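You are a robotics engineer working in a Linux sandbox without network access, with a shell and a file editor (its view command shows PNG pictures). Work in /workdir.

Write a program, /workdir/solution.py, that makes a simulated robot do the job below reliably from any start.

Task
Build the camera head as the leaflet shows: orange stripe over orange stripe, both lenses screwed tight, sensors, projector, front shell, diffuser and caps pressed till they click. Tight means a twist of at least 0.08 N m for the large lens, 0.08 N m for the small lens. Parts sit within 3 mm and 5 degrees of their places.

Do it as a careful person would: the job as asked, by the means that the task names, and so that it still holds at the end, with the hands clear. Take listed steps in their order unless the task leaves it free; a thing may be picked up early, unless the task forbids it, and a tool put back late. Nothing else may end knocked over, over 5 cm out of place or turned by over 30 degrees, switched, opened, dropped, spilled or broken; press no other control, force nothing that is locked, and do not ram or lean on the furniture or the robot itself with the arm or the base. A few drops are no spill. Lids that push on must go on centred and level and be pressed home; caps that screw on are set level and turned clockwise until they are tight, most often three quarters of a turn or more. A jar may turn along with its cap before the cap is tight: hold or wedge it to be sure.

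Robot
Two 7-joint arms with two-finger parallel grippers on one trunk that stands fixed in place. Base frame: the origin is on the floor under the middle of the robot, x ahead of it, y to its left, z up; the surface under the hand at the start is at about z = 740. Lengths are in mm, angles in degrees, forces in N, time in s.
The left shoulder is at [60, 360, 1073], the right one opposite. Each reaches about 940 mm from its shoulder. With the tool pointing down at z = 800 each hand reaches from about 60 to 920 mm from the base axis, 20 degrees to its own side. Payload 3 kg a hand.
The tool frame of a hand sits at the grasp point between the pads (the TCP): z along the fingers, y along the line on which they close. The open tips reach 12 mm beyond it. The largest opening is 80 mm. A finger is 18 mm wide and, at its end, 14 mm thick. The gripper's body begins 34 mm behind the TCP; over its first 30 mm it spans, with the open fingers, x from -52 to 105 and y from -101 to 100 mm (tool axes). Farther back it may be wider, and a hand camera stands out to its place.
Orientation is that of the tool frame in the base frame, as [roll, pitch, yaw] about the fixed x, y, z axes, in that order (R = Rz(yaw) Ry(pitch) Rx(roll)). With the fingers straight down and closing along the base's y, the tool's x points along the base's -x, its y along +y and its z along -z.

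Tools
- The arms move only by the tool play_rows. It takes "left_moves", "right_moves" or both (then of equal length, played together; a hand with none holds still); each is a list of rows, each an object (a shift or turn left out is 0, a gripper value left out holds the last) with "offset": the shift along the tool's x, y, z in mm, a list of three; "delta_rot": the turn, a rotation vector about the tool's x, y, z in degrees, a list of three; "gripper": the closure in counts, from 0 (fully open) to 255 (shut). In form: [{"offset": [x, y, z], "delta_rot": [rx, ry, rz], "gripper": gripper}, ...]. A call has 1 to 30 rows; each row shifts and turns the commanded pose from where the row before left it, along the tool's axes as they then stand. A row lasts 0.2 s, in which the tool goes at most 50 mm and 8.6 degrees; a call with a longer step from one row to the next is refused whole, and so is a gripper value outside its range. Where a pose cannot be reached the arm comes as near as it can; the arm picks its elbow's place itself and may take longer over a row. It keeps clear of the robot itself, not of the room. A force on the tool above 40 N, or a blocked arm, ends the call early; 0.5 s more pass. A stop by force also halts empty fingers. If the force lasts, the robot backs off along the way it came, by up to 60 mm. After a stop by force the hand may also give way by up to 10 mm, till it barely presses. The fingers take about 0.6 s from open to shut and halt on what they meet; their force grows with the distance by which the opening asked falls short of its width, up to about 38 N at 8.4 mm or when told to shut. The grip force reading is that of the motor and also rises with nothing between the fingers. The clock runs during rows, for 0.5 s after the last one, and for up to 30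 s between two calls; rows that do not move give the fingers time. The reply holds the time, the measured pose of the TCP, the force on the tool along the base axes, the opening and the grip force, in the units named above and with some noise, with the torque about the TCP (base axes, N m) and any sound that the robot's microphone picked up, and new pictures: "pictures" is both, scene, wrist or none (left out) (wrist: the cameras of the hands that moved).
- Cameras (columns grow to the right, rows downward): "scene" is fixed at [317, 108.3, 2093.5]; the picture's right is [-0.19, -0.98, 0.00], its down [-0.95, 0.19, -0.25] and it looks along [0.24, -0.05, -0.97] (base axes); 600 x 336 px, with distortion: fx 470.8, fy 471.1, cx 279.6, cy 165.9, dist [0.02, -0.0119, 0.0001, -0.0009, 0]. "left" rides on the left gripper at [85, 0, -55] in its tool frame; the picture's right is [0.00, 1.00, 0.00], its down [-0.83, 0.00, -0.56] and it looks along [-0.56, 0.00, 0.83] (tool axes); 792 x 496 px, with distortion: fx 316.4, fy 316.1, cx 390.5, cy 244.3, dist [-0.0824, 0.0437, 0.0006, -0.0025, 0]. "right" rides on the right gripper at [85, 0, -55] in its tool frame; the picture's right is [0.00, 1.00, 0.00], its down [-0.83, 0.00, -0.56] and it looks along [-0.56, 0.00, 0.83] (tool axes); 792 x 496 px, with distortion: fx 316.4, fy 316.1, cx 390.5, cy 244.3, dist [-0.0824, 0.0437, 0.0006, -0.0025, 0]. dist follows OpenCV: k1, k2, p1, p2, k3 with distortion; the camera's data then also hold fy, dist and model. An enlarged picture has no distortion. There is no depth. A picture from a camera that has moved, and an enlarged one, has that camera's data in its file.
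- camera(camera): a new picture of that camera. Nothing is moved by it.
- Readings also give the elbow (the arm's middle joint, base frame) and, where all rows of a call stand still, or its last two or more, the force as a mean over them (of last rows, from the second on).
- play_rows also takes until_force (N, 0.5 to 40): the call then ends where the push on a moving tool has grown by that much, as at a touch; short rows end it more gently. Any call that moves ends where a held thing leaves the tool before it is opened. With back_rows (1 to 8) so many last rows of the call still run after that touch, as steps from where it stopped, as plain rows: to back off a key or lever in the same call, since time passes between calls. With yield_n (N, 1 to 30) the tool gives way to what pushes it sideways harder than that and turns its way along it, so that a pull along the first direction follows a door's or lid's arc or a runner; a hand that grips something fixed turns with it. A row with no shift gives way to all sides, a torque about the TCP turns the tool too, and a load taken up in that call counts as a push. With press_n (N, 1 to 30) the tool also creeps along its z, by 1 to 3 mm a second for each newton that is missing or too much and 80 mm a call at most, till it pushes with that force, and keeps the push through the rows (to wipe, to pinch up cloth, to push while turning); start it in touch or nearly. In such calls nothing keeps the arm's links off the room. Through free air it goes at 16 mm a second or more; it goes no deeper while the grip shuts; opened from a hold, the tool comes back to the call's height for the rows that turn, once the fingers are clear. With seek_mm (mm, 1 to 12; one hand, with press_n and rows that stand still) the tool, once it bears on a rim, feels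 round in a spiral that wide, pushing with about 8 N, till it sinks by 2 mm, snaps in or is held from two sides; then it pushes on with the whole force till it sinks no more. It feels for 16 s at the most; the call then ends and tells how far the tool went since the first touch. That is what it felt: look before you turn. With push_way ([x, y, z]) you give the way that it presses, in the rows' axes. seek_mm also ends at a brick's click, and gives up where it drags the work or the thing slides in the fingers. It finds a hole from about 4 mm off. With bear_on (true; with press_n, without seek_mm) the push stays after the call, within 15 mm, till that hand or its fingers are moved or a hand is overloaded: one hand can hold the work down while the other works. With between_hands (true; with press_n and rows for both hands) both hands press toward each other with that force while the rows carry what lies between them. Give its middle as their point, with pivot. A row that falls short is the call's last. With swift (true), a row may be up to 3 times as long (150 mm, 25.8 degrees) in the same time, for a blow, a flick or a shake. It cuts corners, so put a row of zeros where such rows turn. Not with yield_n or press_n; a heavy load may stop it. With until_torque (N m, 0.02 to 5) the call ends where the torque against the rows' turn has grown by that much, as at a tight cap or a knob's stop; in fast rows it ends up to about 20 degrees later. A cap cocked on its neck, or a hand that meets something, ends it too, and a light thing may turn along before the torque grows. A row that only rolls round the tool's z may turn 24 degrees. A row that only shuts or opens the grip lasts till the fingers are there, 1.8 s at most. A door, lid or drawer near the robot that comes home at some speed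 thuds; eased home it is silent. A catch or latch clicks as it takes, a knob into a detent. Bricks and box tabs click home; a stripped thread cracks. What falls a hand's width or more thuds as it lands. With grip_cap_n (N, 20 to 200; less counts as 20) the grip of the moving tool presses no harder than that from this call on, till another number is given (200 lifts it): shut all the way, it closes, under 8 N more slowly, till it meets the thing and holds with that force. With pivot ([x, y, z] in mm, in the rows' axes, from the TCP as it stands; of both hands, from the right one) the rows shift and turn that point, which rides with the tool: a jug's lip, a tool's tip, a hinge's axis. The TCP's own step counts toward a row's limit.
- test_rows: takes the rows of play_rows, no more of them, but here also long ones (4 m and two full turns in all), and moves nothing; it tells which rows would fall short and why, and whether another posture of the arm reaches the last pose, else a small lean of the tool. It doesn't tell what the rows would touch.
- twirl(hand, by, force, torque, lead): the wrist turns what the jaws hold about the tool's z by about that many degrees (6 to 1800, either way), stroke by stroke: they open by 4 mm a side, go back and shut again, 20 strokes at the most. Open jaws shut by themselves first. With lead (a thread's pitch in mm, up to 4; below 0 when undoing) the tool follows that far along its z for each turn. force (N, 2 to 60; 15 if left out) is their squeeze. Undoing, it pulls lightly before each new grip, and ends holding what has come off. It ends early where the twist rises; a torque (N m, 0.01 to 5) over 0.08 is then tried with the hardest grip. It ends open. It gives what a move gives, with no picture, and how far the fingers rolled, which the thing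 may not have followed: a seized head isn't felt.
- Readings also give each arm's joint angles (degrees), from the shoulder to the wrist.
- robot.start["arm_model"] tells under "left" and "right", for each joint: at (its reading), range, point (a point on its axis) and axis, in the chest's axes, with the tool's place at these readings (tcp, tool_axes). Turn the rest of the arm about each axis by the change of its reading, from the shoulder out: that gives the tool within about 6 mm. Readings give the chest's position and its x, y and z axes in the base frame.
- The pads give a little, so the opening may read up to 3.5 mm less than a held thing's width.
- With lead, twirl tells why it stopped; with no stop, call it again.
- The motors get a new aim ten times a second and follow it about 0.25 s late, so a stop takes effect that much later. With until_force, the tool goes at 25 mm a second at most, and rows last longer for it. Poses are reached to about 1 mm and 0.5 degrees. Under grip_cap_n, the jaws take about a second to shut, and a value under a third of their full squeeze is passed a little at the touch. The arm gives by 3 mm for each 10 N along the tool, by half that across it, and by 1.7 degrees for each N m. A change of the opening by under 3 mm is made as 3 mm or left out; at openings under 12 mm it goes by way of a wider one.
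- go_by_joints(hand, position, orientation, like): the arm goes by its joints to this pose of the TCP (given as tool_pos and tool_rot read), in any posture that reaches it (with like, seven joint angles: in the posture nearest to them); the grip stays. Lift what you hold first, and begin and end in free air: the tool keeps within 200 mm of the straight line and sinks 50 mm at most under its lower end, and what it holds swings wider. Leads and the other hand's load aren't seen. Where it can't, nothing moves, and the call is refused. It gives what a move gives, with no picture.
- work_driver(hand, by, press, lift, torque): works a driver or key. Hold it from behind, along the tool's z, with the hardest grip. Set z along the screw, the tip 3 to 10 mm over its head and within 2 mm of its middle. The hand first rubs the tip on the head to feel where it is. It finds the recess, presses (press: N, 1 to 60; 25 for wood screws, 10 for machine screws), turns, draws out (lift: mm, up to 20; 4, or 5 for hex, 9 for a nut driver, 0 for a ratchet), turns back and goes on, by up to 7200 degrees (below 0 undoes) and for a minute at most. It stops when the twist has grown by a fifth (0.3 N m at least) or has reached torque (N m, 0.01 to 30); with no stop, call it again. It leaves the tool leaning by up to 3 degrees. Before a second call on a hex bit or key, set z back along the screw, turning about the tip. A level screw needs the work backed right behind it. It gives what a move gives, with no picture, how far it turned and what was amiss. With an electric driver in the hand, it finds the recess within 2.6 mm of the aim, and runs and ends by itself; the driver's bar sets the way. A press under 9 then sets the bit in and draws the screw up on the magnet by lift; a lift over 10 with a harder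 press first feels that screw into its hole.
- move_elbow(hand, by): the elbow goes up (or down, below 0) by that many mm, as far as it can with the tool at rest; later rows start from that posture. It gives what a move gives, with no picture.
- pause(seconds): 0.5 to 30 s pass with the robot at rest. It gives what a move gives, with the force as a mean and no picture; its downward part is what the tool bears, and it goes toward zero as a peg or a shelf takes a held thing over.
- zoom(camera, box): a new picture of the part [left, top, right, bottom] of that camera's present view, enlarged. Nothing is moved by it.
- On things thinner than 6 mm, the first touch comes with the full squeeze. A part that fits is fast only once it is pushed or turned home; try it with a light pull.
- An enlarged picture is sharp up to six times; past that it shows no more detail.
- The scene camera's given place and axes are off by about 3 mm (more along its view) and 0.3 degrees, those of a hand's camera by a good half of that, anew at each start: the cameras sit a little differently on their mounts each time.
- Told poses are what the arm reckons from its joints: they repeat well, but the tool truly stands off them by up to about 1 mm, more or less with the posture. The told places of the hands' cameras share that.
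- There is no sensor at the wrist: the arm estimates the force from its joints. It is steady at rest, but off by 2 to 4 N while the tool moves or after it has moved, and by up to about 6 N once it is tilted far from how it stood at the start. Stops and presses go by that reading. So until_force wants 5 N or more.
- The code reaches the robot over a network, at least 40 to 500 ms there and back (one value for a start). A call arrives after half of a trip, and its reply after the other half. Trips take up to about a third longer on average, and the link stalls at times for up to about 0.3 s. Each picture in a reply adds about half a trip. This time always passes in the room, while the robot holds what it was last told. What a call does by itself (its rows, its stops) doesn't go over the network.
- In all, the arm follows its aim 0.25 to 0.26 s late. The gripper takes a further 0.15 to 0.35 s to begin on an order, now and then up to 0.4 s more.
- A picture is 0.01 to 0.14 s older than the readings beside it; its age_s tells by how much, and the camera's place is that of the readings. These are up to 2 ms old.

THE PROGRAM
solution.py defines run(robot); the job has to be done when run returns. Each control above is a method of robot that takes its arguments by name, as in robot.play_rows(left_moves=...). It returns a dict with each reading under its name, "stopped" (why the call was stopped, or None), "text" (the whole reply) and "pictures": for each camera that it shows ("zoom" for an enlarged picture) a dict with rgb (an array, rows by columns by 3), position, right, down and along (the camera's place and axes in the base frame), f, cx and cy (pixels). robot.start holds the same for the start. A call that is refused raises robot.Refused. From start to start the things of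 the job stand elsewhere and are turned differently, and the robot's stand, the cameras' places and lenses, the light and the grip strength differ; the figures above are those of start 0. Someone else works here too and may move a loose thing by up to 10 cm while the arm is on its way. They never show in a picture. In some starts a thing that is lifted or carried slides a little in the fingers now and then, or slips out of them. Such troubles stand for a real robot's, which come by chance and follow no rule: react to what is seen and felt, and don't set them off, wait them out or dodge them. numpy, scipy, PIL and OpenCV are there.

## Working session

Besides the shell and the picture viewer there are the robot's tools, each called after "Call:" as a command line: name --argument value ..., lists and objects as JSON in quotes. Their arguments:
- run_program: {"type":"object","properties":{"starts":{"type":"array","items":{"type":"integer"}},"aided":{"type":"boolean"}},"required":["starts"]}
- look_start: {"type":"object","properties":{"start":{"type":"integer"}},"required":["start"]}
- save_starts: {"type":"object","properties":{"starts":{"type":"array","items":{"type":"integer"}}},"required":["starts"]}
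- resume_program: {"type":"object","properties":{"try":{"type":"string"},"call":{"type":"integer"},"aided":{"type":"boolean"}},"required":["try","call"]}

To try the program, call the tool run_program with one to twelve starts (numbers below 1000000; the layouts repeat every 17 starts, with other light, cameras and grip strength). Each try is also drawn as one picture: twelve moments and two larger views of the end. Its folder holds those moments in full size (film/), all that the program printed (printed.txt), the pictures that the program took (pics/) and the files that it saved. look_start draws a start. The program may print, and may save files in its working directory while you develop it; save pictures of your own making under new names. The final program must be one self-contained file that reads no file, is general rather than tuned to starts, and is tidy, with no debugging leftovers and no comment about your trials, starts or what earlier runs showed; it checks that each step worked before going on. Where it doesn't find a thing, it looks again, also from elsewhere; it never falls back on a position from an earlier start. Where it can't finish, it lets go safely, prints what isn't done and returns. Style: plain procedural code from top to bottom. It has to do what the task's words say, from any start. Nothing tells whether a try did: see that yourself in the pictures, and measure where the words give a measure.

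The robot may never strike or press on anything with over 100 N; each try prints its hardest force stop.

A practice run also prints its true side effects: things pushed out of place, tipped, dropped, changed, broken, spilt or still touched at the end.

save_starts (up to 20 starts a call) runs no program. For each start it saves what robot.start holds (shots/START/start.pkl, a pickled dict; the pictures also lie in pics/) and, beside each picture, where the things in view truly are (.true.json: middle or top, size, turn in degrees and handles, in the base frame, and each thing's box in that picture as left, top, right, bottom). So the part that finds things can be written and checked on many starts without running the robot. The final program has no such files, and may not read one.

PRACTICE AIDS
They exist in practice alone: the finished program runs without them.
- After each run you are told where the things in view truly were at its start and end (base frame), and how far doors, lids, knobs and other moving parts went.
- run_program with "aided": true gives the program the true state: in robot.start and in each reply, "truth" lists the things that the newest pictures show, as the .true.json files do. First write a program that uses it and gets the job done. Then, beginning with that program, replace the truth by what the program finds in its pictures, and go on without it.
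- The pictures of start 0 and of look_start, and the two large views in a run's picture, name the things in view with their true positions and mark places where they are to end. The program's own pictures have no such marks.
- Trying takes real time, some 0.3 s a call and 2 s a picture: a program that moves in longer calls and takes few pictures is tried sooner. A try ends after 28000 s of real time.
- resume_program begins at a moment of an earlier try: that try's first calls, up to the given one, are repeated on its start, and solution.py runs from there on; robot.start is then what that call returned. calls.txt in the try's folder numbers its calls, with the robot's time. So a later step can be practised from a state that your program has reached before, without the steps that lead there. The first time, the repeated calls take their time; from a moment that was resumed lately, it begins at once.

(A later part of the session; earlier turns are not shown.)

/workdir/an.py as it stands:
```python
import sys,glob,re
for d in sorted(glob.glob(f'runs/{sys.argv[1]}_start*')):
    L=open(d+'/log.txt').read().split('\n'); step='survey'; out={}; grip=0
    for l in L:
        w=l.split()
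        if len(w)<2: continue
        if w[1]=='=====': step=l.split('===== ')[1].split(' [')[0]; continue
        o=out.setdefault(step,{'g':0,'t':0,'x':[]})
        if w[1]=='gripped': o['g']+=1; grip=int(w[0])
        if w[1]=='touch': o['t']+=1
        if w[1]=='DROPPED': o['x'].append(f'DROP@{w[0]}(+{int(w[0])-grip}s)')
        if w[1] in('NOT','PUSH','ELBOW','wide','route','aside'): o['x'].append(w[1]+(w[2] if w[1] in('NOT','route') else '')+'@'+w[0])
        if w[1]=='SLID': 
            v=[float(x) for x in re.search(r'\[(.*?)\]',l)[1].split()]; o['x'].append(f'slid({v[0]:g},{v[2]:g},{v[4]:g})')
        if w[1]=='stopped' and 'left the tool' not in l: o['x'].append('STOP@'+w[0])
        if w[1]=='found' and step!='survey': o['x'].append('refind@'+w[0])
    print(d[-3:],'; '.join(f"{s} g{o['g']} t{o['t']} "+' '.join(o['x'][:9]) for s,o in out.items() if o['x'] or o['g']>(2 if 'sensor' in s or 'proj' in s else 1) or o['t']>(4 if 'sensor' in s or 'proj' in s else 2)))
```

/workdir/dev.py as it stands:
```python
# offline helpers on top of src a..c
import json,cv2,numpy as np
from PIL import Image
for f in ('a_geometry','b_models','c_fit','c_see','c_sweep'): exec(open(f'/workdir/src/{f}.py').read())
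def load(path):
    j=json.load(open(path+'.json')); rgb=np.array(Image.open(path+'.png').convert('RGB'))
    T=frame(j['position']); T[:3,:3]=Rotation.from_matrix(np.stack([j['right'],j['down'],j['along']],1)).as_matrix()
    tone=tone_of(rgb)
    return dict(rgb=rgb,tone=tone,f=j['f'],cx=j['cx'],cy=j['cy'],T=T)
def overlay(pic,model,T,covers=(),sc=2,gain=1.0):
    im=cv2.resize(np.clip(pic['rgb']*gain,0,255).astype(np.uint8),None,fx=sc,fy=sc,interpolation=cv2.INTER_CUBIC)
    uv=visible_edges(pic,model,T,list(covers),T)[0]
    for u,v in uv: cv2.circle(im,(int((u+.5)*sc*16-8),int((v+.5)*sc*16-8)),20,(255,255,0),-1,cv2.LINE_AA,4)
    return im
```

```bash
cd /workdir; python3 an.py 042; for r in 1034 1026; do echo "== $r"; awk '/=====/{b=""} {b=b"\n"$0} END{print b}' runs/042_start$r/log.txt | cut -c1-170 | awk '!s[$1$2$3$4$5]++' | head -45; done
```

```text
001 heat block g2 t0 DROP@67(+8s) DROP@115(+0s) wide@172 NOTTHERE@213 NOTTHERE@258 NOTTHERE@311 NOTTHERE@357 NOTTHERE@403 NOTTHERE@450
002 depth sensor g2 t1 DROP@144(+7s) slid(0.1,1.3,0); colour sensor g5 t4 DROP@323(+11s) refind@374; front shell g2 t1 DROP@578(+6s) wide@610 wide@611 wide@612 wide@613 wide@615 wide@616 refind@616 wide@621; first bumper g3 t1 DROP@801(+11s); second bumper g2 t1 DROP@936(+9s); small lens g2 t1 DROP@1038(+10s); large lens g1 t4 slid(-0.5,4.8,-0.2); diffuser g1 t5 slid(0.1,5.8,-1.1); large cap g5 t1 DROP@1483(+9s); small cap g1 t0 DROP@1666(+11s)
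003 colour sensor g2 t4 NOTTHERE@250; front shell g3 t1 DROP@402(+14s) slid(-0.3,0.5,-2.1); first bumper g3 t1 DROP@542(+8s) slid(-1.7,0.9,-1.7) slid(0,1,4.4); second bumper g4 t3 DROP@683(+23s) ELBOW@758; small lens g2 t1 slid(-0.3,-1.4,0); large lens g2 t1 DROP@1063(+11s); diffuser g2 t1 DROP@1280(+10s); large cap g1 t0 DROP@1385(+11s)
004 heat block g2 t1 DROP@74(+6s); circuit board g3 t1 NOTTHERE@149 wide@195 wide@196 wide@197 wide@198 wide@200 wide@201 wide@202 wide@203; depth sensor g3 t1 DROP@586(+12s); dot projector g1 t1 DROP@682(+14s) PUSH@719; front shell g2 t17 DROP@843(+8s) STOP@906 wide@910 STOP@912 wide@915 wide@916 wide@920 wide@921 wide@925
005 front shell g2 t2 DROP@337(+14s); first bumper g1 t0 refind@580 refind@721
026 heat block g1 t1 slid(0.2,3.9,-0.7); circuit board g2 t1 DROP@114(+12s) wide@168; colour sensor g1 t0 DROP@451(+11s) PUSH@497; front shell g1 t0 DROP@536(+10s)
028 colour sensor g4 t1 DROP@282(+6s) slid(-0.1,-0.2,-1.8); small lens g1 t1 ELBOW@586; large lens g2 t1 DROP@772(+11s); diffuser g2 t1 DROP@999(+12s); large cap g1 t0 DROP@1099(+11s) PUSH@1139; small cap g5 t1 DROP@1177(+9s) slid(-0.4,-2.9,-2) slid(-1.2,0.5,-0.1) slid(0.1,1.9,-0.5)
034 depth sensor g4 t4 DROP@139(+7s) DROP@193(+0s); colour sensor g5 t4 DROP@361(+7s); front shell g2 t1 ; small lens g2 t1 DROP@710(+8s); large lens g2 t1 DROP@912(+11s); diffuser g1 t0 DROP@1119(+9s) refind@1182
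051 dot projector g1 t1 NOTTHERE@212; front shell g2 t1 ; first bumper g1 t3 ; second bumper g1 t3 slid(0.1,-0.2,1.6); large lens g2 t1 DROP@676(+9s); large cap g2 t1 DROP@921(+10s) refind@944; small cap g2 t1 DROP@1031(+11s) refind@1070
061 circuit board g1 t1 NOTTHERE@116; depth sensor g3 t4 ; first bumper g2 t1 ELBOW@591 DROP@628(+13s); second bumper g1 t1 DROP@761(+30s); small lens g2 t1 DROP@839(+9s); large lens g2 t1 DROP@1067(+14s); diffuser g1 t4 slid(1.5,-1.2,0.2) slid(0.4,6,-0.6); large cap g3 t1 DROP@1362(+8s) NOTTHERE@1416 NOTTHERE@1474; small cap g1 t4 slid(-0.2,7.6,-0.4)
063 colour sensor g6 t4 DROP@346(+9s) refind@409 slid(0,-1.2,0.3); front shell g2 t4 slid(0.4,9.1,-0.3); first bumper g4 t1 DROP@690(+10s) slid(-1.6,1.3,-2.3); second bumper g5 t1 DROP@900(+11s); small lens g3 t1 DROP@1098(+7s) refind@1149; large lens g2 t4 slid(0.9,4.5,-2.8) slid(-1.1,0.3,5.2); diffuser g1 t0 DROP@1575(+8s)
167 colour sensor g1 t1 slid(-0.1,1.9,0.1); front shell g2 t1 ; first bumper g2 t1 DROP@366(+7s); second bumper g2 t1 DROP@467(+11s) refind@494; small lens g2 t1 DROP@592(+9s); large lens g1 t4 slid(0.4,4.4,-0.1); diffuser g3 t1 DROP@960(+7s); large cap g4 t1 DROP@1080(+8s)
== 1034

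1095 ===== diffuser [-8 -31 -6 165 -5 46 -10] [32 33 -6 102 6 45 65]
1095 plan diffuser True 24.4 right (-45, 0)
1102 inspect diffuser 0.91 (599.9 -384.1 740.0 y0.0) [1.4 -0.1 0] #148
1108 at grip True [-0.21 -0.14 0.39] #149
1110 gripped 16.7 33.0
1110 in hand 0.97 0.97 [0.11 -0.06 -0.19] #150
1116 INJECT diffuser [0 -1 66]
1119 DROPPED diffuser 0.0 (656.9 -25.9 871.6 y63.7) (598.9 -384.1 783.4 y-45.3)
1130 base 0.84 (656.6 -25.6 740.0 y80.2)
1130 close diffuser 0.48 [705.1 29.7 754.3] (710.7 28.6 759.1 y-76.4 lean130) #151
1142 look 580.506443283031 -65.38572441410821 #154
1150 look 620.506443283031 64.61427558589179 #155
1158 look 620.506443283031 -195.3857244141082 #156
1166 look 690 200 #157
1169 look 550 330 #158
1172 look 400 200 #159
1179 look 690 -200 #160
1182 look 550 -330 #161
1182 found diffuser 0.49 (703.4 28.2 740.0 y-0.0) 8
1193 base 0.8 (656.5 -25.6 740.0 y80.2)
1193 close diffuser 0.88 [704.8 30.7 748.9] (707.0 26.1 743.3 y-83.0 lean42) #162
1207 close diffuser 0.94 [705.1 30.8 749.6] (707.5 26.3 744.2 y-33.1 lean43) #165
1207 plan diffuser True inf None None
1207 drag diffuser inf left (705.1 30.8 772.4 y-0.0) [52 -19 0]
== 1026

512 ===== front shell [28 -41 -46 163 -36 54 13] [-17 46 45 99 -40 52 -43]
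512 plan front shell True 3.6 right (180, 0)
517 inspect front shell 0.95 (603.3 -297.2 740.0 y-119.1) [-0.6 0.3 0] #80
523 at grip True [0.09 0.04 -0.3] #81
526 gripped 54.0 38.0
526 in hand 0.77 0.77 [0.08 0.09 0.08] #82
532 inspect back shell 0.88 (681.1 -82.4 740.0 y-92.6) [-0.3 0.1 0.1] #83
533 INJECT front shell [0 -44 71]
536 DROPPED front shell 0.0 (637.9 -79.9 852.1 y87.1) (603.6 -297.4 791.7 y60.8)
548 base 0.89 (681.0 -82.4 740.0 y-92.6)
548 close front shell 0.59 [561.1 -83.8 756.3] (562.0 -83.6 738.4 y87.5) #84
565 close front shell 0.66 [560.5 -83.9 757.3] (560.2 -83.8 739.3 y87.7) #87
565 plan front shell False 5.5 right (0, 0)
580 inspect front shell 0.42 (560.6 -87.0 740.0 y-91.7) [-3.1 -0.2 -179.4] #90
590 base 0.92 (680.9 -82.4 740.0 y-92.6)
590 close front shell 0.66 [560.2 -84 757.1] (559.7 -83.9 739.1 y87.7) #91
607 close front shell 0.64 [560.5 -84.1 757.5] (560.2 -83.9 739.5 y-92.2) #94
607 plan front shell True 6.1 right (180, 0)
621 inspect front shell 0.5 (560.6 -86.8 740.0 y87.9) [2.7 0.2 -179.8] #97
631 base 0.93 (681.0 -82.5 740.0 y-92.6)
631 close front shell 0.66 [560.3 -83.9 756.9] (559.8 -83.9 738.9 y-92.3) #98
648 close front shell 0.65 [560.5 -84 757.2] (560.2 -83.9 739.2 y87.7) #101
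648 plan front shell False 5.5 right (0, 0)
663 inspect front shell 0.47 (560.8 -84.3 740.0 y-92.5) [-0.3 -0.3 179.8] #104
673 base 0.92 (680.8 -82.6 740.0 y-92.5)
673 close front shell 0.67 [560.1 -84.2 757.1] (559.6 -84.0 739.1 y-92.3) #105
690 close front shell 0.63 [560.4 -84.2 757.3] (560.2 -84.0 739.3 y-92.3) #108
690 plan front shell True 6.1 right (180, 0)
704 inspect front shell 0.46 (560.6 -86.9 740.0 y-92.6) [2.7 0.3 -0.3] #111
715 base 0.93 (680.8 -82.5 740.0 y-92.6)
715 close front shell 0.67 [560.9 -84 757.2] (561.1 -84.0 739.2 y-92.3) #112
732 close front shell 0.66 [560.3 -84 757.2] (560.0 -83.9 739.3 y87.7) #115
732 plan front shell False 5.5 right (0, 0)
746 inspect front shell 0.42 (560.8 -87.0 740.0 y-92.5) [-3 -0.6 179.8] #118
756 base 0.93 (680.9 -82.5 740.0 y-92.6)
756 close front shell 0.69 [560.3 -84.2 757] (559.8 -84.1 739.0 y-92.4) #119
772 close front shell 0.66 [560.5 -84.1 757.3] (560.2 -84.0 739.3 y-92.3) #122
772 plan front shell True 6.1 right (180, 0)
788 inspect front shell 0.43 (560.4 -84.2 740.0 y-92.1) [0.1 -0.2 0.2] #125
798 base 0.92 (680.9 -82.4 740.0 y-92.5)
798 close front shell 0.64 [560.2 -83.9 757.3] (559.7 -84.0 739.4 y-92.5) #126
814 close front shell 0.66 [560.4 -84 757.1] (560.1 -83.9 739.2 y87.7) #129
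814 plan front shell False 5.5 right (0, 0)
829 inspect front shell 0.44 (560.4 -86.7 740.0 y88.2) [-2.7 -0.1 0.5] #132
```

```bash
cd /workdir && for r in 1063 1001 1002 1003 1005; do echo "== $r"; awk '/=====/{b=""} {b=b"\n"$0} END{print b}' runs/042_start$r/log.txt | cut -c1-150 | awk '!s[$1$2$3$4$5]++' | grep -v " look " | head -30; done
```

```text
== 1063

1552 ===== diffuser [-20 -31 6 165 5 46 -18] [19 26 6 114 -5 40 2]
1552 plan diffuser True 62.8 right (30, 8)
1559 inspect diffuser 0.96 (623.4 -262.5 740.0 y0.0) [0.7 0.5 0] #198
1564 at grip True [-0.01 -0.09 0.28] #199
1567 gripped 16.8 37.8
1567 in hand 0.94 0.96 [0.2 -0.33 0.56] #200
1572 INJECT diffuser [-25 -33 66]
1575 DROPPED diffuser 0.0 (648.0 -106.7 870.7 y48.5) (623.0 -262.6 783.9 y30.2)
1586 base 0.85 (632.8 -68.0 740.0 y58.6)
1586 close diffuser 0.0 [0 0 7.5] (0.0 0.0 0.0 y-0.0) #201
1674 base 0.81 (632.5 -69.1 740.0 y58.5)
1674 close diffuser 0.0 [0 0 7.5] (0.0 0.0 0.0 y-0.0) #220
== 1001

45 ===== heat block [-6 -31 -9 165 -6 46 -10] [20 27 13 117 -10 37 36]
45 plan heat block True 13.4 right (-90, 0)
51 inspect heat block 1.0 (422.1 153.6 740.0 y143.2) [-0.2 -0.1 -0.1] #12
56 at grip True [0.32 0.26 0.2] #13
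59 gripped 29.5 28.2
59 in hand 0.9 0.98 [0.32 -0.44 -0.22] #14
64 INJECT heat block [-54 -4 54]
67 DROPPED heat block 0.0 (585.4 25.0 813.1 y18.1) (422.3 153.7 782.0 y53.3)
77 base 0.87 (592.6 -28.9 740.0 y-85.6)
77 close heat block 0.76 [596.7 2.4 757] (599.6 2.3 751.8 y114.9 lean30) #15
92 close heat block 0.86 [596.7 3 758.3] (600.0 3.3 753.3 y-64.3 lean33) #18
92 plan heat block False 88.7 right (162, 0)
106 inspect heat block 0.96 (600.1 3.2 753.3 y-64.4 lean33) [0.1 0.1 0] #21
112 at grip True [0.04 0.04 -0.17] #22
115 gripped 0.0 21.7
115 DROPPED heat block 0.0 (591.2 2.2 773.7 y94.7) (590.8 2.5 773.3 y94.7)
127 base 0.87 (592.6 -28.5 740.0 y-85.6)
127 close heat block 0.67 [590.4 1.8 753] (590.6 0.9 747.0 y-92.8 lean9) #23
142 close heat block 0.84 [590.9 1.9 752.3] (591.0 1.0 746.4 y-92.5 lean9) #26
142 plan heat block True inf None None
142 drag heat block 11.1 left (590.9 1.9 771.7 y-0.0) [-55 0 0]
171 dragged (539.1 2.3 771.9 y0.2) [4.0, 0.4, 6.5]
172 wide left [1.6 -0.1 4.1 -0.2 0.6 0] 508 82 (539.1 2.3 841.9 y0.2) [23.3, 28.9, 13.5, 117.0, -11.0, 35.2, 44.4] chest axes: [[1.0, 0.0, 0.0], [0.0,
180 base 0.21 (588.8 -30.5 740.0 y-81.7)
180 close heat block 0.81 [544.3 3.2 751.8] (544.5 2.2 745.9 y-80.8 lean10) #29
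195 close heat block 0.8 [544.2 3.4 752.1] (544.4 2.5 746.2 y-80.9 lean9) #32
195 plan heat block False 21.7 left (90, 0)
206 inspect heat block 0.96 (544.6 2.9 746.2 y-80.8 lean9) [-0.3 0.2 0.1] #35
213 NOT THERE heat block (543.7 4.5 779.5 y9.3) (544.1 5.4 763.0 y9.2)
== 1002

1642 ===== small cap [37 -48 -55 162 -45 60 20] [40 47 -20 77 17 59 26]
1642 plan small cap True 12.1 right (0, 0)
1646 inspect small cap 0.89 (763.5 -251.6 740.0 y-0.0) [-0.4 0.2 0] #209
1652 at grip True [-0.08 -0.44 -0.31] #210
1655 gripped 28.9 31.9
1655 in hand 1.0 1.0 [-0.06 -0.17 0.37] #211
1661 inspect back shell 0.88 (685.9 -33.9 740.0 y170.8) [0.4 0 -0.1] #212
1663 INJECT small cap [-8 0 51]
1666 DROPPED small cap 0.0 (657.6 -29.2 872.3 y-9.2) (764.0 -252.2 779.1 y-0.2)
1676 base 0.79 (686.2 -33.6 740.0 y170.9)
1676 close small cap 0.99 [678 -59.1 796.3] (678.0 -59.1 802.3 y23.7) #213
1692 close small cap 0.94 [678.1 -59 796.2] (678.1 -59.0 802.2 y65.9) #216
1692 plan small cap True inf None None
1692 drag small cap 3.1 right (678.1 -59.0 813.5 y60.0) [-10 -54 0]
1716 dragged (669.0 -113.9 792.2 y60.1) [-0.7, -0.8, 1.4]
1726 base 0.82 (686.3 -33.6 740.0 y171.0)
1726 close small cap 0.9 [680.9 -66.6 754.6] (680.0 -72.5 754.6 y-98.8 lean90) #219
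1742 close small cap 0.89 [680.9 -66.5 755.1] (679.9 -72.5 755.0 y80.7 lean89) #222
1742 plan small cap True inf None None
1742 drag small cap inf left (680.9 -66.5 781.8 y-0.0) [-10 -54 0]
== 1003

1353 ===== large cap [7 50 26 79 -24 57 26] [34 -45 -53 162 -42 57 17]
1353 plan large cap True 23.4 right (60, 0)
1365 inspect large cap 0.97 (795.0 -126.0 740.0 y0.0) [0.2 -0.7 0] #176
1370 at grip True [-0.06 -0.12 0.6] #177
1374 gripped 34.6 39.7
1374 in hand 0.97 0.97 [-0.02 0.33 -0.05] #178
1380 inspect back shell 0.9 (716.6 36.2 740.0 y-12.1) [-1.2 -0.2 0.1] #179
1382 INJECT large cap [-23 0 38]
1385 DROPPED large cap 0.0 (657.2 48.6 866.6 y168.0) (795.0 -126.9 779.6 y59.7)
1402 base 0.87 (717.6 36.2 740.0 y-12.2)
1402 close large cap 0.46 [678.4 40.2 819.7] (680.1 41.1 825.4 y88.3 lean162) #180
1495 base 0.88 (717.8 36.2 740.0 y-12.2)
1495 close large cap 0.39 [683.4 46.2 818.8] (683.2 47.3 824.7 y116.7 lean169) #199
== 1005

534 ===== first bumper [13 -34 -30 164 -22 49 2] [-4 54 42 84 -39 57 -41]
534 plan first bumper True 65.8 right (180, 8)
539 any rest 0.38 0.4 (765.4 -6.7 740.0 y-37.1)
539 inspect first bumper 0.38 (765.2 -7.1 740.0 y-37.2) [-4 3.6 0.1] #86
557 base 0.26 (705.5 -39.4 740.0 y89.6)
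557 close first bumper 0.0 [0 0 22] (0.0 0.0 0.0 y-0.0) #87
580 found first bumper 0.94 (766.4 -12.5 740.0 y-37.3) 2
588 base 0.07 (693.2 -36.9 740.0 y90.3)
588 close first bumper 0.99 [766.6 -12.6 762.3] (766.7 -12.7 740.3 y-37.2) #92
604 close first bumper 0.95 [766.7 -12.5 762.5] (766.8 -12.6 740.5 y-37.2) #95
604 plan first bumper True 65.8 right (180, 8)
626 inspect first bumper 0.99 (766.1 -13.3 740.0 y-37.4) [0 -1 -0.2] #98
631 at grip True [0.05 0.01 0.29] #99
635 gripped 47.7 36.4
635 in hand 0.96 0.95 [-0.27 0.16 -0.15] #100
640 inspect back shell 0.1 (696.9 -46.0 740.0 y96.2) [-6.6 -0.7 8.6] #101
640 set down first bumper None
644 in hand 0.96 0.96 [-0.34 0.2 -0.18] #102
721 found back shell 0.94 (378.5 -407.0 740.0 y-0.6) 12
```

```bash
cd /workdir && cat k.py; sed -n 1,300p src/b_models.py
```

```text
# k.py run n [names...]: overlay of kept pictures
import sys,pickle
exec(open('/workdir/dev.py').read())
def kept(run,n):
    pic,st=pickle.load(open(f'/workdir/runs/{run}/kept{n}.pkl','rb'))
    if 'rgb' not in pic:
        import glob
        pic['rgb']=np.array(Image.open(sorted(glob.glob(f'/workdir/runs/{run}/pics/*_zoom.png'),key=lambda f:int(f.split('/')[-1].split('_')[0]))[int(n)-1]).convert('RGB'))
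    if 'hand' in pic: pic['rgb']=np.clip(pic['rgb']*st['balance'][pic['hand']],0,255).astype(np.uint8)
    pic['tone']=tone_of(pic['rgb'])
    S.update(st); return pic
for f in ('d_motion','e_find','e_plan'): exec(open(f'/workdir/src/{f}.py').read())
def log(*a,**k): pass
if __name__=='__main__':
    ims=[]
    for n in sys.argv[2].split(','):
        pic=kept(sys.argv[1],n); im=None
        for name in sys.argv[3:]:
            T=S['at'][name] if name in S['at'] else seat_of(name)
            o=overlay(pic,model_of(name),T,covers(pic,name),sc=1); im=o if im is None else np.maximum(im,o)
            print(n,name,len(visible_edges(pic,model_of(name),T,covers(pic,name),T)[0]))
        ims.append(cv2.resize((pic['rgb'] if im is None else im)[::-1,::-1],(640,400)))
    while len(ims)%2: ims.append(ims[0]*0)
    Image.fromarray(np.vstack([np.hstack(ims[i:i+2]) for i in range(0,len(ims),2)])).save('pics/a.png')
# ---------------------------------------------------------------- shapes of the parts


def line(p, q, n1, n2, r=0.0, n=10):
    """Samples of an edge between two faces with the normals n1 and n2, rounded by r."""
    p, q = np.array(p, float), np.array(q, float)
    s = np.linspace(0.08, 0.92, n)[:, None]
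    one = np.ones((n, 1))
    return np.hstack([p + s * (q - p) - r * (n1 + n2), one * unit(q - p), one * n1, one * n2, one * r])


def rect(hx, hy, z, face=1, side=1, r=0.0, at=(0, 0), n=(10, 10)):
    """A level rectangle on a top (face 1) or bottom (-1): a block's rim (side 1), a pocket's (-1) or a mark (0)."""
    x, y = at
    up = face * Z
    out = []
    for s in (-1, 1):
        out.append(line((x - hx, y + s * hy, z), (x + hx, y + s * hy, z), s * side * Y if side else up, up, r, n[0]))
        out.append(line((x + s * hx, y - hy, z), (x + s * hx, y + hy, z), s * side * X if side else up, up, r, n[1]))
    return np.vstack(out)


def posts(hx, hy, z0, z1, r=0.0, at=(0, 0), n=6):
    x, y = at
    return np.vstack([line((x + a * hx, y + b * hy, z0), (x + a * hx, y + b * hy, z1), a * X, b * Y, r, n)
                      for a in (-1, 1) for b in (-1, 1)])


def cuboid(hx, hy, z0, z1, r=0.0, n=(12, 12)):
    return np.vstack([rect(hx, hy, z1, r=r, n=n), rect(hx, hy, z0, -1, r=r, n=n), posts(hx, hy, z0, z1, r, n=8)])


def ring(radius, z, face=1, side=1, r=0.0, at=(0, 0), n=40):
    a = np.linspace(0, 2 * np.pi, n, endpoint=False)
    out = np.stack([np.cos(a), np.sin(a), 0 * a], 1)
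    up = np.ones((n, 1)) * face * Z
    n1 = side * out if side else up
    return np.hstack([np.r_[at, z] + radius * out - r * (n1 + up), np.cross(Z, out), n1, up, np.full((n, 1), r)])


def box(hx, hy, z0, z1, at=(0, 0)):
    return [at[0], at[1], hx, hy, z0, z1, 0]


def drum(radius, z0, z1, at=(0, 0)):
    return [at[0], at[1], radius, radius, z0, z1, 1]


def shape(solids, edges):
    return {'solids': np.array(solids, float), 'edges': np.vstack(edges)}


def moved(model, T):
    """The model shifted, and turned by a half turn or not at all."""
    solids, edges = model['solids'].copy(), model['edges'].copy()
    solids[:, :2] = solids[:, :2] @ T[:2, :2].T + T[:2, 3]
    solids[:, 4:6] += T[2, 3]
    edges[:, :12] = (edges[:, :12].reshape(-1, 3) @ T[:3, :3].T).reshape(-1, 12)
    edges[:, :3] += T[:3, 3]
    return {'solids': solids, 'edges': edges}


def squeezed(model, share):
    """The model made narrower along its y, as rubber is in a grip."""
    solids, edges = model['solids'].copy(), model['edges'].copy()
    solids[:, [1, 3]] *= share
    edges[:, 1] *= share
    return {'solids': solids, 'edges': edges}


def back_shell():
    solids = [box(85.7, 24.7, 0, 2.9)]
    edges = [rect(69.5, 26.8, 13.3, n=(24, 10)), rect(69.5, 26.8, 0, -1, n=(24, 1)), posts(69.5, 26.8, 0, 13.3, n=4),
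             rect(63.5, 20.45, 19.6, side=-1, n=(24, 10)), rect(15.7, 13.7, 7, side=-1),
             rect(85.7, 24.7, 2.9, r=0.9, n=(60, 12)), rect(85.7, 24.7, 0, -1, r=0.9, n=(60, 12))]
    for s in (-1, 1):
        solids += [box(69.5, 3.2, 0, 13.3, (0, s * 23.6)), box(9.4, 26.8, 0, 13.3, (s * 60.1, 0)),
                   box(65.1, 1, 0, 19.6, (0, s * 21.45)), box(1, 22.05, 0, 19.6, (s * 64.5, 0)),
                   box(6.5, 20.5, 0, 15, (s * 57.2, 0)), drum(2.5, 16, 25, (s * 57, -10)),
                   box(1.5, 10, 3, 12.3, (s * 74.9, 0))]
        edges += [line((s * 50.7, -20, 15), (s * 50.7, 20, 15), -s * X, Z), ring(1.5, 26.7, side=0, at=(s * 57, -10), n=10)]
    return shape(solids, edges)


def circuit_board():
    solids = [box(62.5, 18, 0, 7.9)]
    edges = [rect(62.5, 18, 7.9, n=(30, 12)), rect(62.5, 18, 0, -1, n=(24, 12))]
    edges += [ring(3, 7.9, side=-1, at=(x, -10), n=12) for x in (-57, 57)]
    for x, hx, hy in ((-38, 9, 3), (0, 4, 6), (38, 7, 4.5)):
        solids.append(box(hx, hy, 7.9, 14, (x, 0)))
        edges += [rect(hx, hy, 7.9, -1, at=(x, 0), n=(6, 6)), posts(hx, hy, 7.9, 14, at=(x, 0), n=3),
                  rect(hx - 1, hy - 1, 15, at=(x, 0), n=(5, 5))]
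    return shape(solids, edges)


def front_shell():
    solids = [box(69.6, 26.9, 0, 36.3)] + [box(1.5, 10, 0, 29, (x, 0)) for x in (-74.9, 74.9)]
    edges = [rect(69.6, 26.9, 36.3, n=(30, 14)), rect(69.5, 26.8, 0, -1, r=0.6, n=(24, 12)), posts(69.5, 26.8, 0, 34, 0.6),
             rect(2.6, 26.8, 36.3, side=0, at=(-59.5, 0), n=(1, 10))]
    edges += [ring(r, 36.3, side=-1, at=(x, 0), n=24) for x, r in ((-38, 9.55), (0, 6.2), (38, 7.55))]
    edges += [posts(1.5, 10, 0, 28, at=(x, 0), n=8) for x in (-74.9, 74.9)]
    return shape(solids, edges)


def end_bumper():
    """A block with a T-slot all along its face toward -x."""
    top = 43.7
    body = cuboid(7.75, 25, 0, top, 0.6, (7, 22))
    solids, edges = [box(4.42, 25, 0, top, (3.33, 0))], [body[(body[:, 0] > 0) | (np.abs(body[:, 1]) > 6)]]
    for s in (-1, 1):
        solids += [box(3.33, 7.25, 0, top, (-4.42, s * 17.75)), box(1.33, 2.45, 0, top, (-6.42, s * 8.05))]
        edges.append(line((-7.75, s * 5.6, 0), (-7.75, s * 5.6, top), -X, -s * Y, 0.6))
        for z, up in ((0, -Z), (top, Z)):
            edges += [line((-1.1, 0, z), (-1.1, s * 10.5, z), -X, up, 0.5, 5),
                      line((-5.1, s * 10.5, z), (-1.1, s * 10.5, z), -s * Y, up, 0.5, 4),
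                      line((-5.1, s * 10.5, z), (-5.1, s * 5.6, z), X, up, 0.5, 4),
                      line((-7.75, s * 5.6, z), (-5.1, s * 5.6, z), -s * Y, up, 0.5, 3)]
    return shape(solids, edges)


def lens(radius, top, thread):
    knurl = np.vstack([ring(radius - 0.2, z, n=30) for z in (9, top - 9)])
    knurl[:, 9:12] = knurl[:, 6:9]
    return shape([drum(radius, 6.3, top - 1), drum(thread, 0, 6.3)],
                 [ring(radius, top + 0.2, r=1.3), ring(radius, 6.3, -1, r=0.6), ring(radius - 2.55, top + 0.2, side=-1),
                  ring(thread, 0, -1, r=0.8, n=30), ring(thread, 6.3, -1, n=30), knurl])


def lens_cap(radius):
    return shape([drum(radius - 0.05, 0.7, 11.5)],
                 [ring(radius - 0.7, 12.3, n=56), ring(radius - 0.3, 0.3, -1, n=56), ring(radius - 2.7, 0, -1, -1, n=56)])


def finger_pads(gap):
    """The edges of the two pads that the hand's own camera sees, in the tool frame."""
    edges = []
    for s in (-1, 1):
        g = gap / 2
        edges += [line((-8.75, s * (g + 1.5), -6), (-8.75, s * (g + 7.6), -6), -X, -Z, n=14),
                  line((8.75, s * (g + 1.5), 9.07), (8.75, s * (g + 11.3), 9.07), X, Z, n=14),
                  line((-8.75, s * (g + 8.15), -6), (8.75, s * (g + 8.15), -6), -Z, -Z, n=14),
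                  line((8.75, s * (g + 9.33), -6), (8.75, s * (g + 9.33), 9.07), X, X, n=14),
                  line((8.75, s * (g + 1.5), -6), (8.75, s * (g + 8.15), -6), X, -Z, n=6)]
    return shape([box(1, 1, -200, -199)], edges)


def hand_solids(gap):
    """Fingers and palm in the tool frame, as far as they hide things from the hand's camera."""
    solids = [box(21, 101, -100, -34)]
    for s in (-1, 1):
        g = gap / 2
        solids += [box(9, 7, -6, 12, (0, s * (g + 7.3))), box(10, 6, -16, -6, (0, s * (g + 13.5))),
                   box(10.5, 7, -25, -16, (0, s * (g + 17))), box(10.5, 6, -34, -25, (0, s * (g + 21)))]
    return np.array(solids, float)


SENSOR = shape([box(12, 12, 0, 15), drum(7.5, 15, 18)], [cuboid(12, 12, 0, 15.1, 1.1), ring(7.5, 18.1), ring(7.5, 15.1, -1)])
BLOCK = shape([box(15, 13, 1, 11)], [rect(15, 13, 11), rect(15, 13, 1.2, -1), posts(15, 13, 1, 11), rect(14, 12, 12.1, side=0)])
DIFFUSER = shape([drum(8.95, 4.4, 14), drum(5.55, 0, 4.4)],
                 [ring(8.95, 14.3), ring(8.95, 4.4, -1), ring(8, 15.2, side=0), ring(5.55, 0, -1, r=0.9, n=24)])


def outline(solids):
    """Corner points that span the solids."""
    points = []
    for x, y, hx, hy, z0, z1, is_round in solids:
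        a = np.radians(np.arange(0, 360, 22.5) if is_round else np.arange(45, 360, 90))
        xy = np.stack([hx * np.cos(a), hy * np.sin(a)], 1) * (1 if is_round else np.sqrt(2)) + (x, y)
        points += [np.c_[xy, np.full(len(xy), z)] for z in (z0, z1)]
    return np.vstack(points)


def filled(solids):
    """Points all through the solids, some 6 mm apart."""
    points = []
    for x, y, hx, hy, z0, z1, is_round in solids:
        axes = [np.linspace(a, b, int((b - a) / 7) + 2) for a, b in ((-hx, hx), (-hy, hy), (z0, z1))]
        grid = np.array(list(itertools.product(*axes)))
        if is_round:
            grid[:, :2] *= hx / np.maximum(norm(grid[:, :2], axis=1, keepdims=True), hx)
        points.append(grid + (x, y, 0))
    return np.vstack(points)


def part(model, colour, size, turn, grip, base=None, seat=(0, 0, 0), rim=0.0, entered=0.0, clicks=False, mark=None):
    """size: length, width, height; turn: the least turn that leaves its looks the same (0: round); grip: x and z of
    where the TCP takes it; base: the part that takes it up; seat: x, z and yaw of its place in the back shell;
    rim: how far above its seat it strikes that part if it is out of line; entered: below what height it has surely
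    gone in; mark: the colour and the place of what tells its ends apart."""
    return {'model': model, 'colour': colour, 'size': size, 'turn': turn, 'grip': grip, 'base': base, 'rim': rim,
            'seat': frame((seat[0], 0, seat[1]), seat[2]), 'entered': entered, 'clicks': clicks, 'mark': mark}


BACK_STRIPE = 'orange', box(6, 28, 2, 14, (-57, 0))
FRONT_STRIPE = 'orange', box(4, 27, 36, 36.3, (-59.5, 0))
CONNECTOR = 'purple', box(9, 3, 8, 15, (-38, 0))
SLOT = 'dark', box(1.5, 9, 43.6, 43.7, (-3.1, 0))

PARTS = {
    'back shell': part(back_shell(), 'grey', (172, 54, 27), 360, (0, 16), mark=BACK_STRIPE),
    'heat block': part(BLOCK, 'orange', (30, 26, 12), 180, (0, 17), 'back shell', (0, 3.5, 0), 3.5, 1.8),
    'circuit board': part(circuit_board(), 'blue', (125, 36, 15), 360, (0, 14.5), 'back shell', (0, 16.1, 0), 11, 4.8, mark=CONNECTOR),
    'depth sensor': part(SENSOR, 'purple', (24, 24, 18), 90, (0, 17), 'circuit board', (-38, 24.1, 0), 6, 2.9, True),
    'dot projector': part(SENSOR, 'red', (24, 24, 18), 90, (0, 17), 'circuit board', (0, 24.1, 0), 6, 2.9, True),
    'colour sensor': part(SENSOR, 'yellow', (24, 24, 18), 90, (0, 17), 'circuit board', (38, 24.1, 0), 6, 2.9, True),
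    'front shell': part(front_shell(), 'grey', (153, 54, 36), 360, (0, 27), 'back shell', (0, 13.7, 0), 7, 3.2, True, FRONT_STRIPE),
    'first bumper': part(end_bumper(), 'blue', (16, 50, 44), 360, (2.7, 37), 'front shell', (-78, 3, 180), 41, 33, mark=SLOT),
    'second bumper': part(end_bumper(), 'blue', (16, 50, 44), 360, (2.7, 37), 'front shell', (78, 3, 0), 41, 33, mark=SLOT),
    'small lens': part(lens(12, 30, 7), 'silver', (24, 24, 30), 0, (0, 23), 'front shell', (38, 44, 0), 6, 5),
    'large lens': part(lens(14.97, 36, 9), 'black', (30, 30, 36), 0, (0, 27), 'front shell', (-38, 44, 0), 6, 5),
    'diffuser': part(DIFFUSER, 'red', (18, 18, 15), 0, (0, 18), 'front shell', (0, 46, 0), 4.4, 2.7, True),
    'large cap': part(lens_cap(18), 'black', (36, 36, 12), 0, (0, 14), 'large lens', (-38, 74, 0), 6, 3.2, True),
    'small cap': part(lens_cap(15), 'black', (30, 30, 12), 0, (0, 14), 'small lens', (38, 68, 0), 6, 3.2, True),
}
BASE = 'back shell'

# What the program knows as it goes; run() sets it up.
S = {}


def model_of(name):
    """The part's shape; the back shell's is that of all that has been built on it."""
    if name != BASE:
        return PARTS[name]['model']
    models = [moved(PARTS[n]['model'], PARTS[n]['seat']) for n in S['fitted']]
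    return shape(np.vstack([m['solids'] for m in models]), [m['edges'] for m in models])


def solids_of(name):
    return model_of(name)['solids']


def seat_of(name, turn=0):
    return S['at'][BASE] @ PARTS[name]['seat'] @ frame(yaw=turn)


def middle_of(name, T):
    return apply(T, (0, 0, PARTS[name]['size'][2] / 2))


def turned_about_middle(name, T, turn):
    middle = middle_of(name, frame())
    return T @ twist(np.r_[middle, turn]) @ frame(-middle)


def upright(T):
    return T[2, 2] > 0.7


def lying(T):
    return abs(T[2, 2]) < 0.7


def nearest_face(name, direction):
    """The normal of the part's face, or of its round side, that is nearest to this direction in its own frame."""
    if PARTS[name]['turn'] == 0 and abs(direction[2]) < 0.707:
        return unit(direction * (1, 1, 0))
    return np.sign(direction) * np.eye(3)[np.abs(direction).argmax()]


def squared(name, T, direction):
    """The pose T turned about the part's middle till its nearest face looks in this direction."""
    local = direction @ T[:3, :3]
    axis = np.cross(nearest_face(name, local), local)
    return turned_about_middle(name, T, unit(axis) * np.degrees(np.arcsin(norm(axis))))


def skew(name, T, direction):
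    """By how many degrees the part's nearest face misses this direction."""
    return norm(untwist(inv(T) @ squared(name, T, direction))[3:])


def thickness(name, direction):
    return PARTS[name]['size'][np.abs(nearest_face(name, direction)).argmax()]


def resting(name, T):
    """The part turned about as at T and resting on the level z = 0, with its middle over the origin."""
    T = squared(name, T, Z)
    return frame(thickness(name, T[2, :3]) / 2 * Z - middle_of(name, T)) @ T


def settled(name, T):
    """The measured pose T made level if it nearly is, and put on the table if it is near it."""
    if PARTS[name]['turn'] > 90 and T[2, 2] < -0.7:  # a bumper is the same both ways up, the heat block nearly
        T = turned_about_middle(name, T, 180 * X)
    if skew(name, T, Z) > 5:
        return T
    on_table = frame((*middle_of(name, T)[:2], TABLE)) @ resting(name, T)
    return on_table if middle_of(name, T)[2] < middle_of(name, on_table)[2] + 2.8 else squared(name, T, Z)


def is_level(name, T):
    return skew(name, T, Z) < 1


def reversed_pose(name, T):
    """The pose with the same outline as T: end for end for a long part, top for bottom for a round or square one."""
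    return turned_about_middle(name, T, 180 * (Z if PARTS[name]['turn'] > 90 else X))
```

```bash
cd /workdir && awk '/===== front shell/{p=1} /===== first/{p=0} p' runs/042_start1005/log.txt | cut -c1-170 | awk '!s[$1$2$3$4$5]++' | head -40; echo; awk '/===== front shell/{p=1} p' runs/042_start1004/log.txt | cut -c1-230 | awk '!s[$1$2$3$4$5]++' | head -32; echo;  awk '/===== circuit/{p=1} p' runs/042_start1004/log.txt | cut -c1-230 | awk '!s[$1$2$3$4$5]++' | head -20
```

```text
302 ===== front shell [38 49 -11 79 10 53 -68] [-21 -31 8 165 5 46 -18]
302 plan front shell True 26.5 right (0, 0)
314 inspect front shell 0.9 (496.6 -268.1 740.0 y-82.0) [-1 1.2 -0.2] #51
319 at grip True [-0.37 -0.15 -0.34] #52
323 gripped 53.9 36.9
323 in hand 0.96 0.96 [0.05 -0.01 0.05] #53
331 inspect back shell 0.96 (696.6 -39.6 740.0 y87.8) [0.3 -0.9 -0.1] #54
333 INJECT front shell [0 5 71]
337 DROPPED front shell 0.0 (691.8 -40.0 852.2 y88.1) (495.8 -269.2 791.6 y-81.8)
349 base 0.25 (693.7 -42.3 740.0 y87.0)
349 close front shell 0.49 [690.7 -40.7 780.6] (690.6 -41.3 762.6 y85.8) #55
363 look 595.8033158274727 -70.40020414460845 #58
372 look 635.8033158274727 59.59979585539155 #59
382 look 635.8033158274727 -200.40020414460844 #60
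391 look 690 200 #61
394 look 550 330 #62
398 look 400 200 #63
406 look 690 -200 #64
410 look 550 -330 #65
413 look 400 -200 #66
417 look 560 -60 #67
422 look 700 -420 #68
426 look 330 -400 #69
432 look 300 60 #70
438 look 700 420 #71
442 look 330 400 #72
447 look 740 30 #73
461 base 0.29 (696.0 -39.9 740.0 y85.9)
461 close front shell 0.71 [693.2 -39.5 778.3] (693.9 -39.9 760.3 y86.0) #74
478 close front shell 0.94 [693.4 -39.4 776.6] (694.2 -39.9 758.6 y85.9 lean3) #77
478 plan front shell True 19.8 right (0, 0)
493 inspect front shell 0.88 (692.6 -38.7 758.6 y86.0) [0.6 0.8 0.2] #80
499 at grip True [0.26 0.97 -0.56] #81
502 gripped 54.6 36.6
502 in hand 0.73 0.74 [0.23 -0.07 1] #82
507 inspect back shell 0.96 (696.3 -39.5 740.0 y87.8) [0.1 0.3 0] #83
510 inspect back shell 0.97 (696.5 -39.3 740.0 y87.6) [0.2 -0.1 -0.1] #84
510 seat 0.95 [-0.07 0.03 -0.11 0.07] #84
513 in hand 0.8 0.84 [0.43 -0.2 1.07] #85
517 touch (0.0, 0.0) 6.86 [-0.42 0.67] [-0.12 0.27] [1.5 1 1.4] False

820 ===== front shell [19 37 9 100 -8 44 37] [-24 -31 12 165 8 46 -20]
820 plan front shell True 8.0 left (0, 0)
826 inspect front shell 0.94 (522.4 -162.8 740.0 y-81.7) [0.9 0.2 -0.2] #135
832 at grip True [-0.13 -0.06 -0.14] #136
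835 gripped 53.8 30.1
835 in hand 0.85 0.82 [0.26 -0.12 0.14] #137
840 INJECT front shell [-42 -35 71]
843 DROPPED front shell 0.0 (572.9 10.4 852.5 y-29.7) (521.8 -163.3 792.1 y-81.7)
853 base 0.88 (610.7 48.8 740.0 y4.5)
853 close front shell 0.66 [513.3 -90.9 757.7] (513.2 -90.7 739.7 y165.9) #138
870 close front shell 0.64 [513 -91.1 757.2] (513.0 -91.3 739.2 y165.9) #141
870 plan front shell True 7.3 left (180, 0)
882 inspect front shell 0.65 (510.3 -90.4 740.0 y-14.1) [2.8 -0.1 180] #144
882 plan front shell True 5.2 left (0, 0)
885 inspect front shell 0.67 (510.3 -90.4 740.0 y-14.0) [0 0 0.1] #145
890 at grip True [2.13 -0.6 -0.57] #146
893 gripped 53.8 29.4
893 in hand 0.57 0.56 [-0.4 -0.04 0.45] #147
899 inspect back shell 0.95 (610.7 48.1 740.0 y4.5) [0 -0.7 0.1] #148
901 inspect back shell 0.89 (610.5 48.6 740.0 y4.3) [-0.2 0.5 -0.2] #149
901 seat 0.92 [-0.01 -0.24 0.46 0.16] #149
904 in hand 0.62 0.62 [-0.44 -0.21 0.34] #150
906 stopped stopped in row 5 (left hand): the force on the tool passed its limit at 40 N (the readings are from after the stop); the commanded pose is now the measured one
908 touch (0.0, 0.0) 26.36 [2.05 -0.27] [1.95 -0.27] [-0.2 0.7 1.6] False
910 wide left [-2.4 -1.1 -16 0 -0.9 0] 548 79 (610.3 49.1 791.6 y4.4) [21.6, 36.9, 8.1, 108.0, -9.6, 34.8, 40.3] stops so far: 1, the hardest at 40 N
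912 stopped stopped in row 3 (left hand): the force on the tool passed its limit at 44 N (the readings are from after the stop); the commanded pose is now the measured one
913 touch (0.0, 0.7) 17.86 [3.8 -0.96] [3.9 -1.06] [0 1.5 1.1] False
915 wide left [-4 -0.2 -7.8 0.1 -0.7 0.2] 549 79 (610.4 47.7 791.6 y4.4) [21.6, 38.0, 8.0, 107.3, -9.5, 34.5, 39.9] stops so far: 2, the hardest at 44 N
916 wide left [-4 -0.3 -7.8 0.1 -0.6 0.1] 549 79 (610.4 47.7 791.6 y4.4) [21.6, 38.1, 8.0, 107.2, -9.4, 34.5, 39.9] stops so far: 2, the hardest at 44 N
918 touch (0.0, -0.7) 16.86 [4 0.03] [3.8 -0.87] [0.2 1.6 2.8] False
918 in hand 0.25 0.54 [-0.14 -6.51 0.33] #151
920 wide left [-3 -2.1 -6.7 -0.1 -0.2 0.1] 549 79 (611.1 48.4 791.6 y4.4) [21.7, 38.3, 8.0, 106.8, -9.3, 35.1, 39.9] stops so far: 2, the hardest at 44 N

137 ===== circuit board [19 35 11 108 -10 38 -50] [-13 -31 -2 165 -1 46 -13]
137 plan circuit board True 24.5 left (0, 0)
144 inspect circuit board 0.9 (426.2 287.7 740.0 y-111.3) [0 0.3 0] #28
149 at grip False [1.02 1.01 -0.51] #29
149 NOT THERE circuit board (426.9 287.2 755.4 y-111.4) (427.2 288.7 754.0 y-112.2)
161 close circuit board 0.77 [334.7 312.8 749.1] (334.5 312.7 741.6 y-94.3) #30
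178 close circuit board 0.87 [335.1 313.2 748] (335.0 313.2 740.5 y-94.3) #33
178 plan circuit board True 27.7 right (180, 0)
195 wide right [125.2 -13.1 -140.6 -0.2 0.4 13] 693 -28 (339.2 368.0 829.5 y85.7) [36.8, 30.1, 32.9, 96.9, -18.3, 58.9, 3.2] chest axes: [[1.0, 0.0001, 0.0], [-0.0001, 1.0, -0.0001], [0.0, 0.0001, 1.0]]
196 wide right [125.7 -13.5 -140.7 -0.2 0.2 13.1] 693 -28 (339.2 368.0 829.5 y85.7) [36.7, 30.0, 32.9, 97.2, -18.4, 58.6, 3.3] chest axes: [[1.0, 0.0, 0.0], [0.0, 1.0, 0.0], [0.0, 0.0, 1.0]]
196 plan circuit board True 58.1 right (180, 0)
197 wide right [125.7 -13.4 -140.7 -0.2 0.2 13.1] 693 -28 (339.2 368.0 829.5 y85.7) [36.7, 30.0, 32.9, 97.2, -18.4, 58.6, 3.3] chest axes: [[1.0, 0.0, 0.0], [0.0, 1.0, 0.0], [0.0, 0.0, 1.0]]
198 wide right [125.7 -13.5 -140.7 -0.2 0.2 13.1] 693 -28 (339.2 368.0 829.5 y85.7) [36.7, 30.0, 32.9, 97.2, -18.4, 58.6, 3.3] chest axes: [[1.0, 0.0, 0.0], [0.0, 1.0, 0.0], [0.0, 0.0, 1.0]]
198 plan circuit board False 31.0 right (180, -28)
200 wide right [125.7 -13.4 -137.9 -0.2 0.2 13.1] 692 -28 (339.2 368.0 832.3 y85.7) [36.7, 30.0, 32.9, 97.2, -18.4, 58.6, 3.3] chest axes: [[1.0, 0.0, 0.0], [0.0, 1.0, 0.0], [0.0, 0.0, 1.0]]
201 wide right [125.7 -13.4 -137.9 -0.2 0.2 13.1] 692 -28 (339.2 368.0 832.3 y85.7) [36.7, 30.0, 32.9, 97.2, -18.4, 58.6, 3.3] chest axes: [[1.0, 0.0, 0.0], [0.0, 1.0, 0.0], [0.0, 0.0, 1.0]]
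201 plan circuit board True 93.1 right (180, 0)
202 wide right [125.7 -13.5 -140.7 -0.2 0.2 13.1] 693 -28 (339.2 368.0 829.5 y85.7) [36.7, 30.0, 32.9, 97.2, -18.4, 58.6, 3.3] chest axes: [[1.0, 0.0, 0.0], [0.0, 1.0, 0.0], [0.0, 0.0, 1.0]]
203 wide right [125.7 -13.4 -140.7 -0.2 0.2 13.1] 693 -28 (339.2 368.0 829.5 y85.7) [36.7, 30.0, 32.9, 97.2, -18.4, 58.6, 3.3] chest axes: [[1.0, 0.0, 0.0], [0.0, 1.0, 0.0], [0.0, 0.0, 1.0]]
203 plan circuit board False 53.7 left (0, 45)
```

```bash
cd /workdir && awk '$1>=517 && $1<540' runs/042_start1005/log.txt | cut -c1-200; awk '{print}' runs/042_start1005/calls.txt | awk '$2>515 && $2<540' | head -30; python3 k.py 042_start1005 $(grep " seated front" runs/042_start1005/log.txt | sed 's/.*#//' | head -1),86
```

```text
517 touch (0.0, 0.0) 6.86 [-0.42 0.67] [-0.12 0.27] [1.5 1 1.4] False
522 touch (0.0, 0.7) 1.16 [0.57 0.65] [0.77 0.85] [2.7 0.5 1.3] False
528 pressed [0.1 -1.3 17.1] 9.3 True
528 home front shell -0.54 True
534 ===== first bumper [13 -34 -30 164 -22 49 2] [-4 54 42 84 -39 57 -41]
534 plan first bumper True 65.8 right (180, 8)
539 any rest 0.38 0.4 (765.4 -6.7 740.0 y-37.1)
539 inspect first bumper 0.38 (765.2 -7.1 740.0 y-37.2) [-4 3.6 0.1] #86
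298 517.2 s play_rows
299 518.2 s play_rows
300 519.3 s play_rows
301 522.4 s play_rows
302 523.5 s play_rows
303 524.6 s play_rows
304 525.7 s play_rows
305 526.9 s play_rows
306 528.0 s play_rows
307 529.5 s play_rows
308 531.1 s play_rows
309 533.0 s play_rows
310 534.1 s play_rows
311 536.0 s play_rows
312 539.2 s play_rows
313 539.3 s zoomTraceback (most recent call last):
  File "/workdir/k.py", line 17, in <module>
    pic=kept(sys.argv[1],n); im=None
  File "/workdir/k.py", line 5, in kept
    pic,st=pickle.load(open(f'/workdir/runs/{run}/kept{n}.pkl','rb'))
                       ~~~~^^^^^^^^^^^^^^^^^^^^^^^^^^^^^^^^^^^^^^^^^
FileNotFoundError: [Errno 2] No such file or directory: '/workdir/runs/042_start1005/kept.pkl'
```

```bash
cd /workdir && grep -n -A3 -E "^(30[5-9]|31[0-2]) " runs/042_start1005/calls.txt | head -5; ls runs/042_start1005 | grep -v kept; ls runs/042_start1005/film; python3 k.py 042_start1005 85,86,87,88
```

```text
305:305 526.9 s play_rows
306:306 528.0 s play_rows
307:307 529.5 s play_rows
308:308 531.1 s play_rows
309:309 533.0 s play_rows
calls.txt
film
film.png
log.txt
pics
printed.txt
solution.py
state_131.pkl
state_172.pkl
state_210.pkl
state_302.pkl
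state_52.pkl
state_534.pkl
state_95.pkl
00_0s.png
01_23s.png
02_68s.png
03_99s.png
04_124s.png
05_175s.png
06_218s.png
07_309s.png
08_391s.png
09_489s.png
10_682s.png
11_723s.png
```

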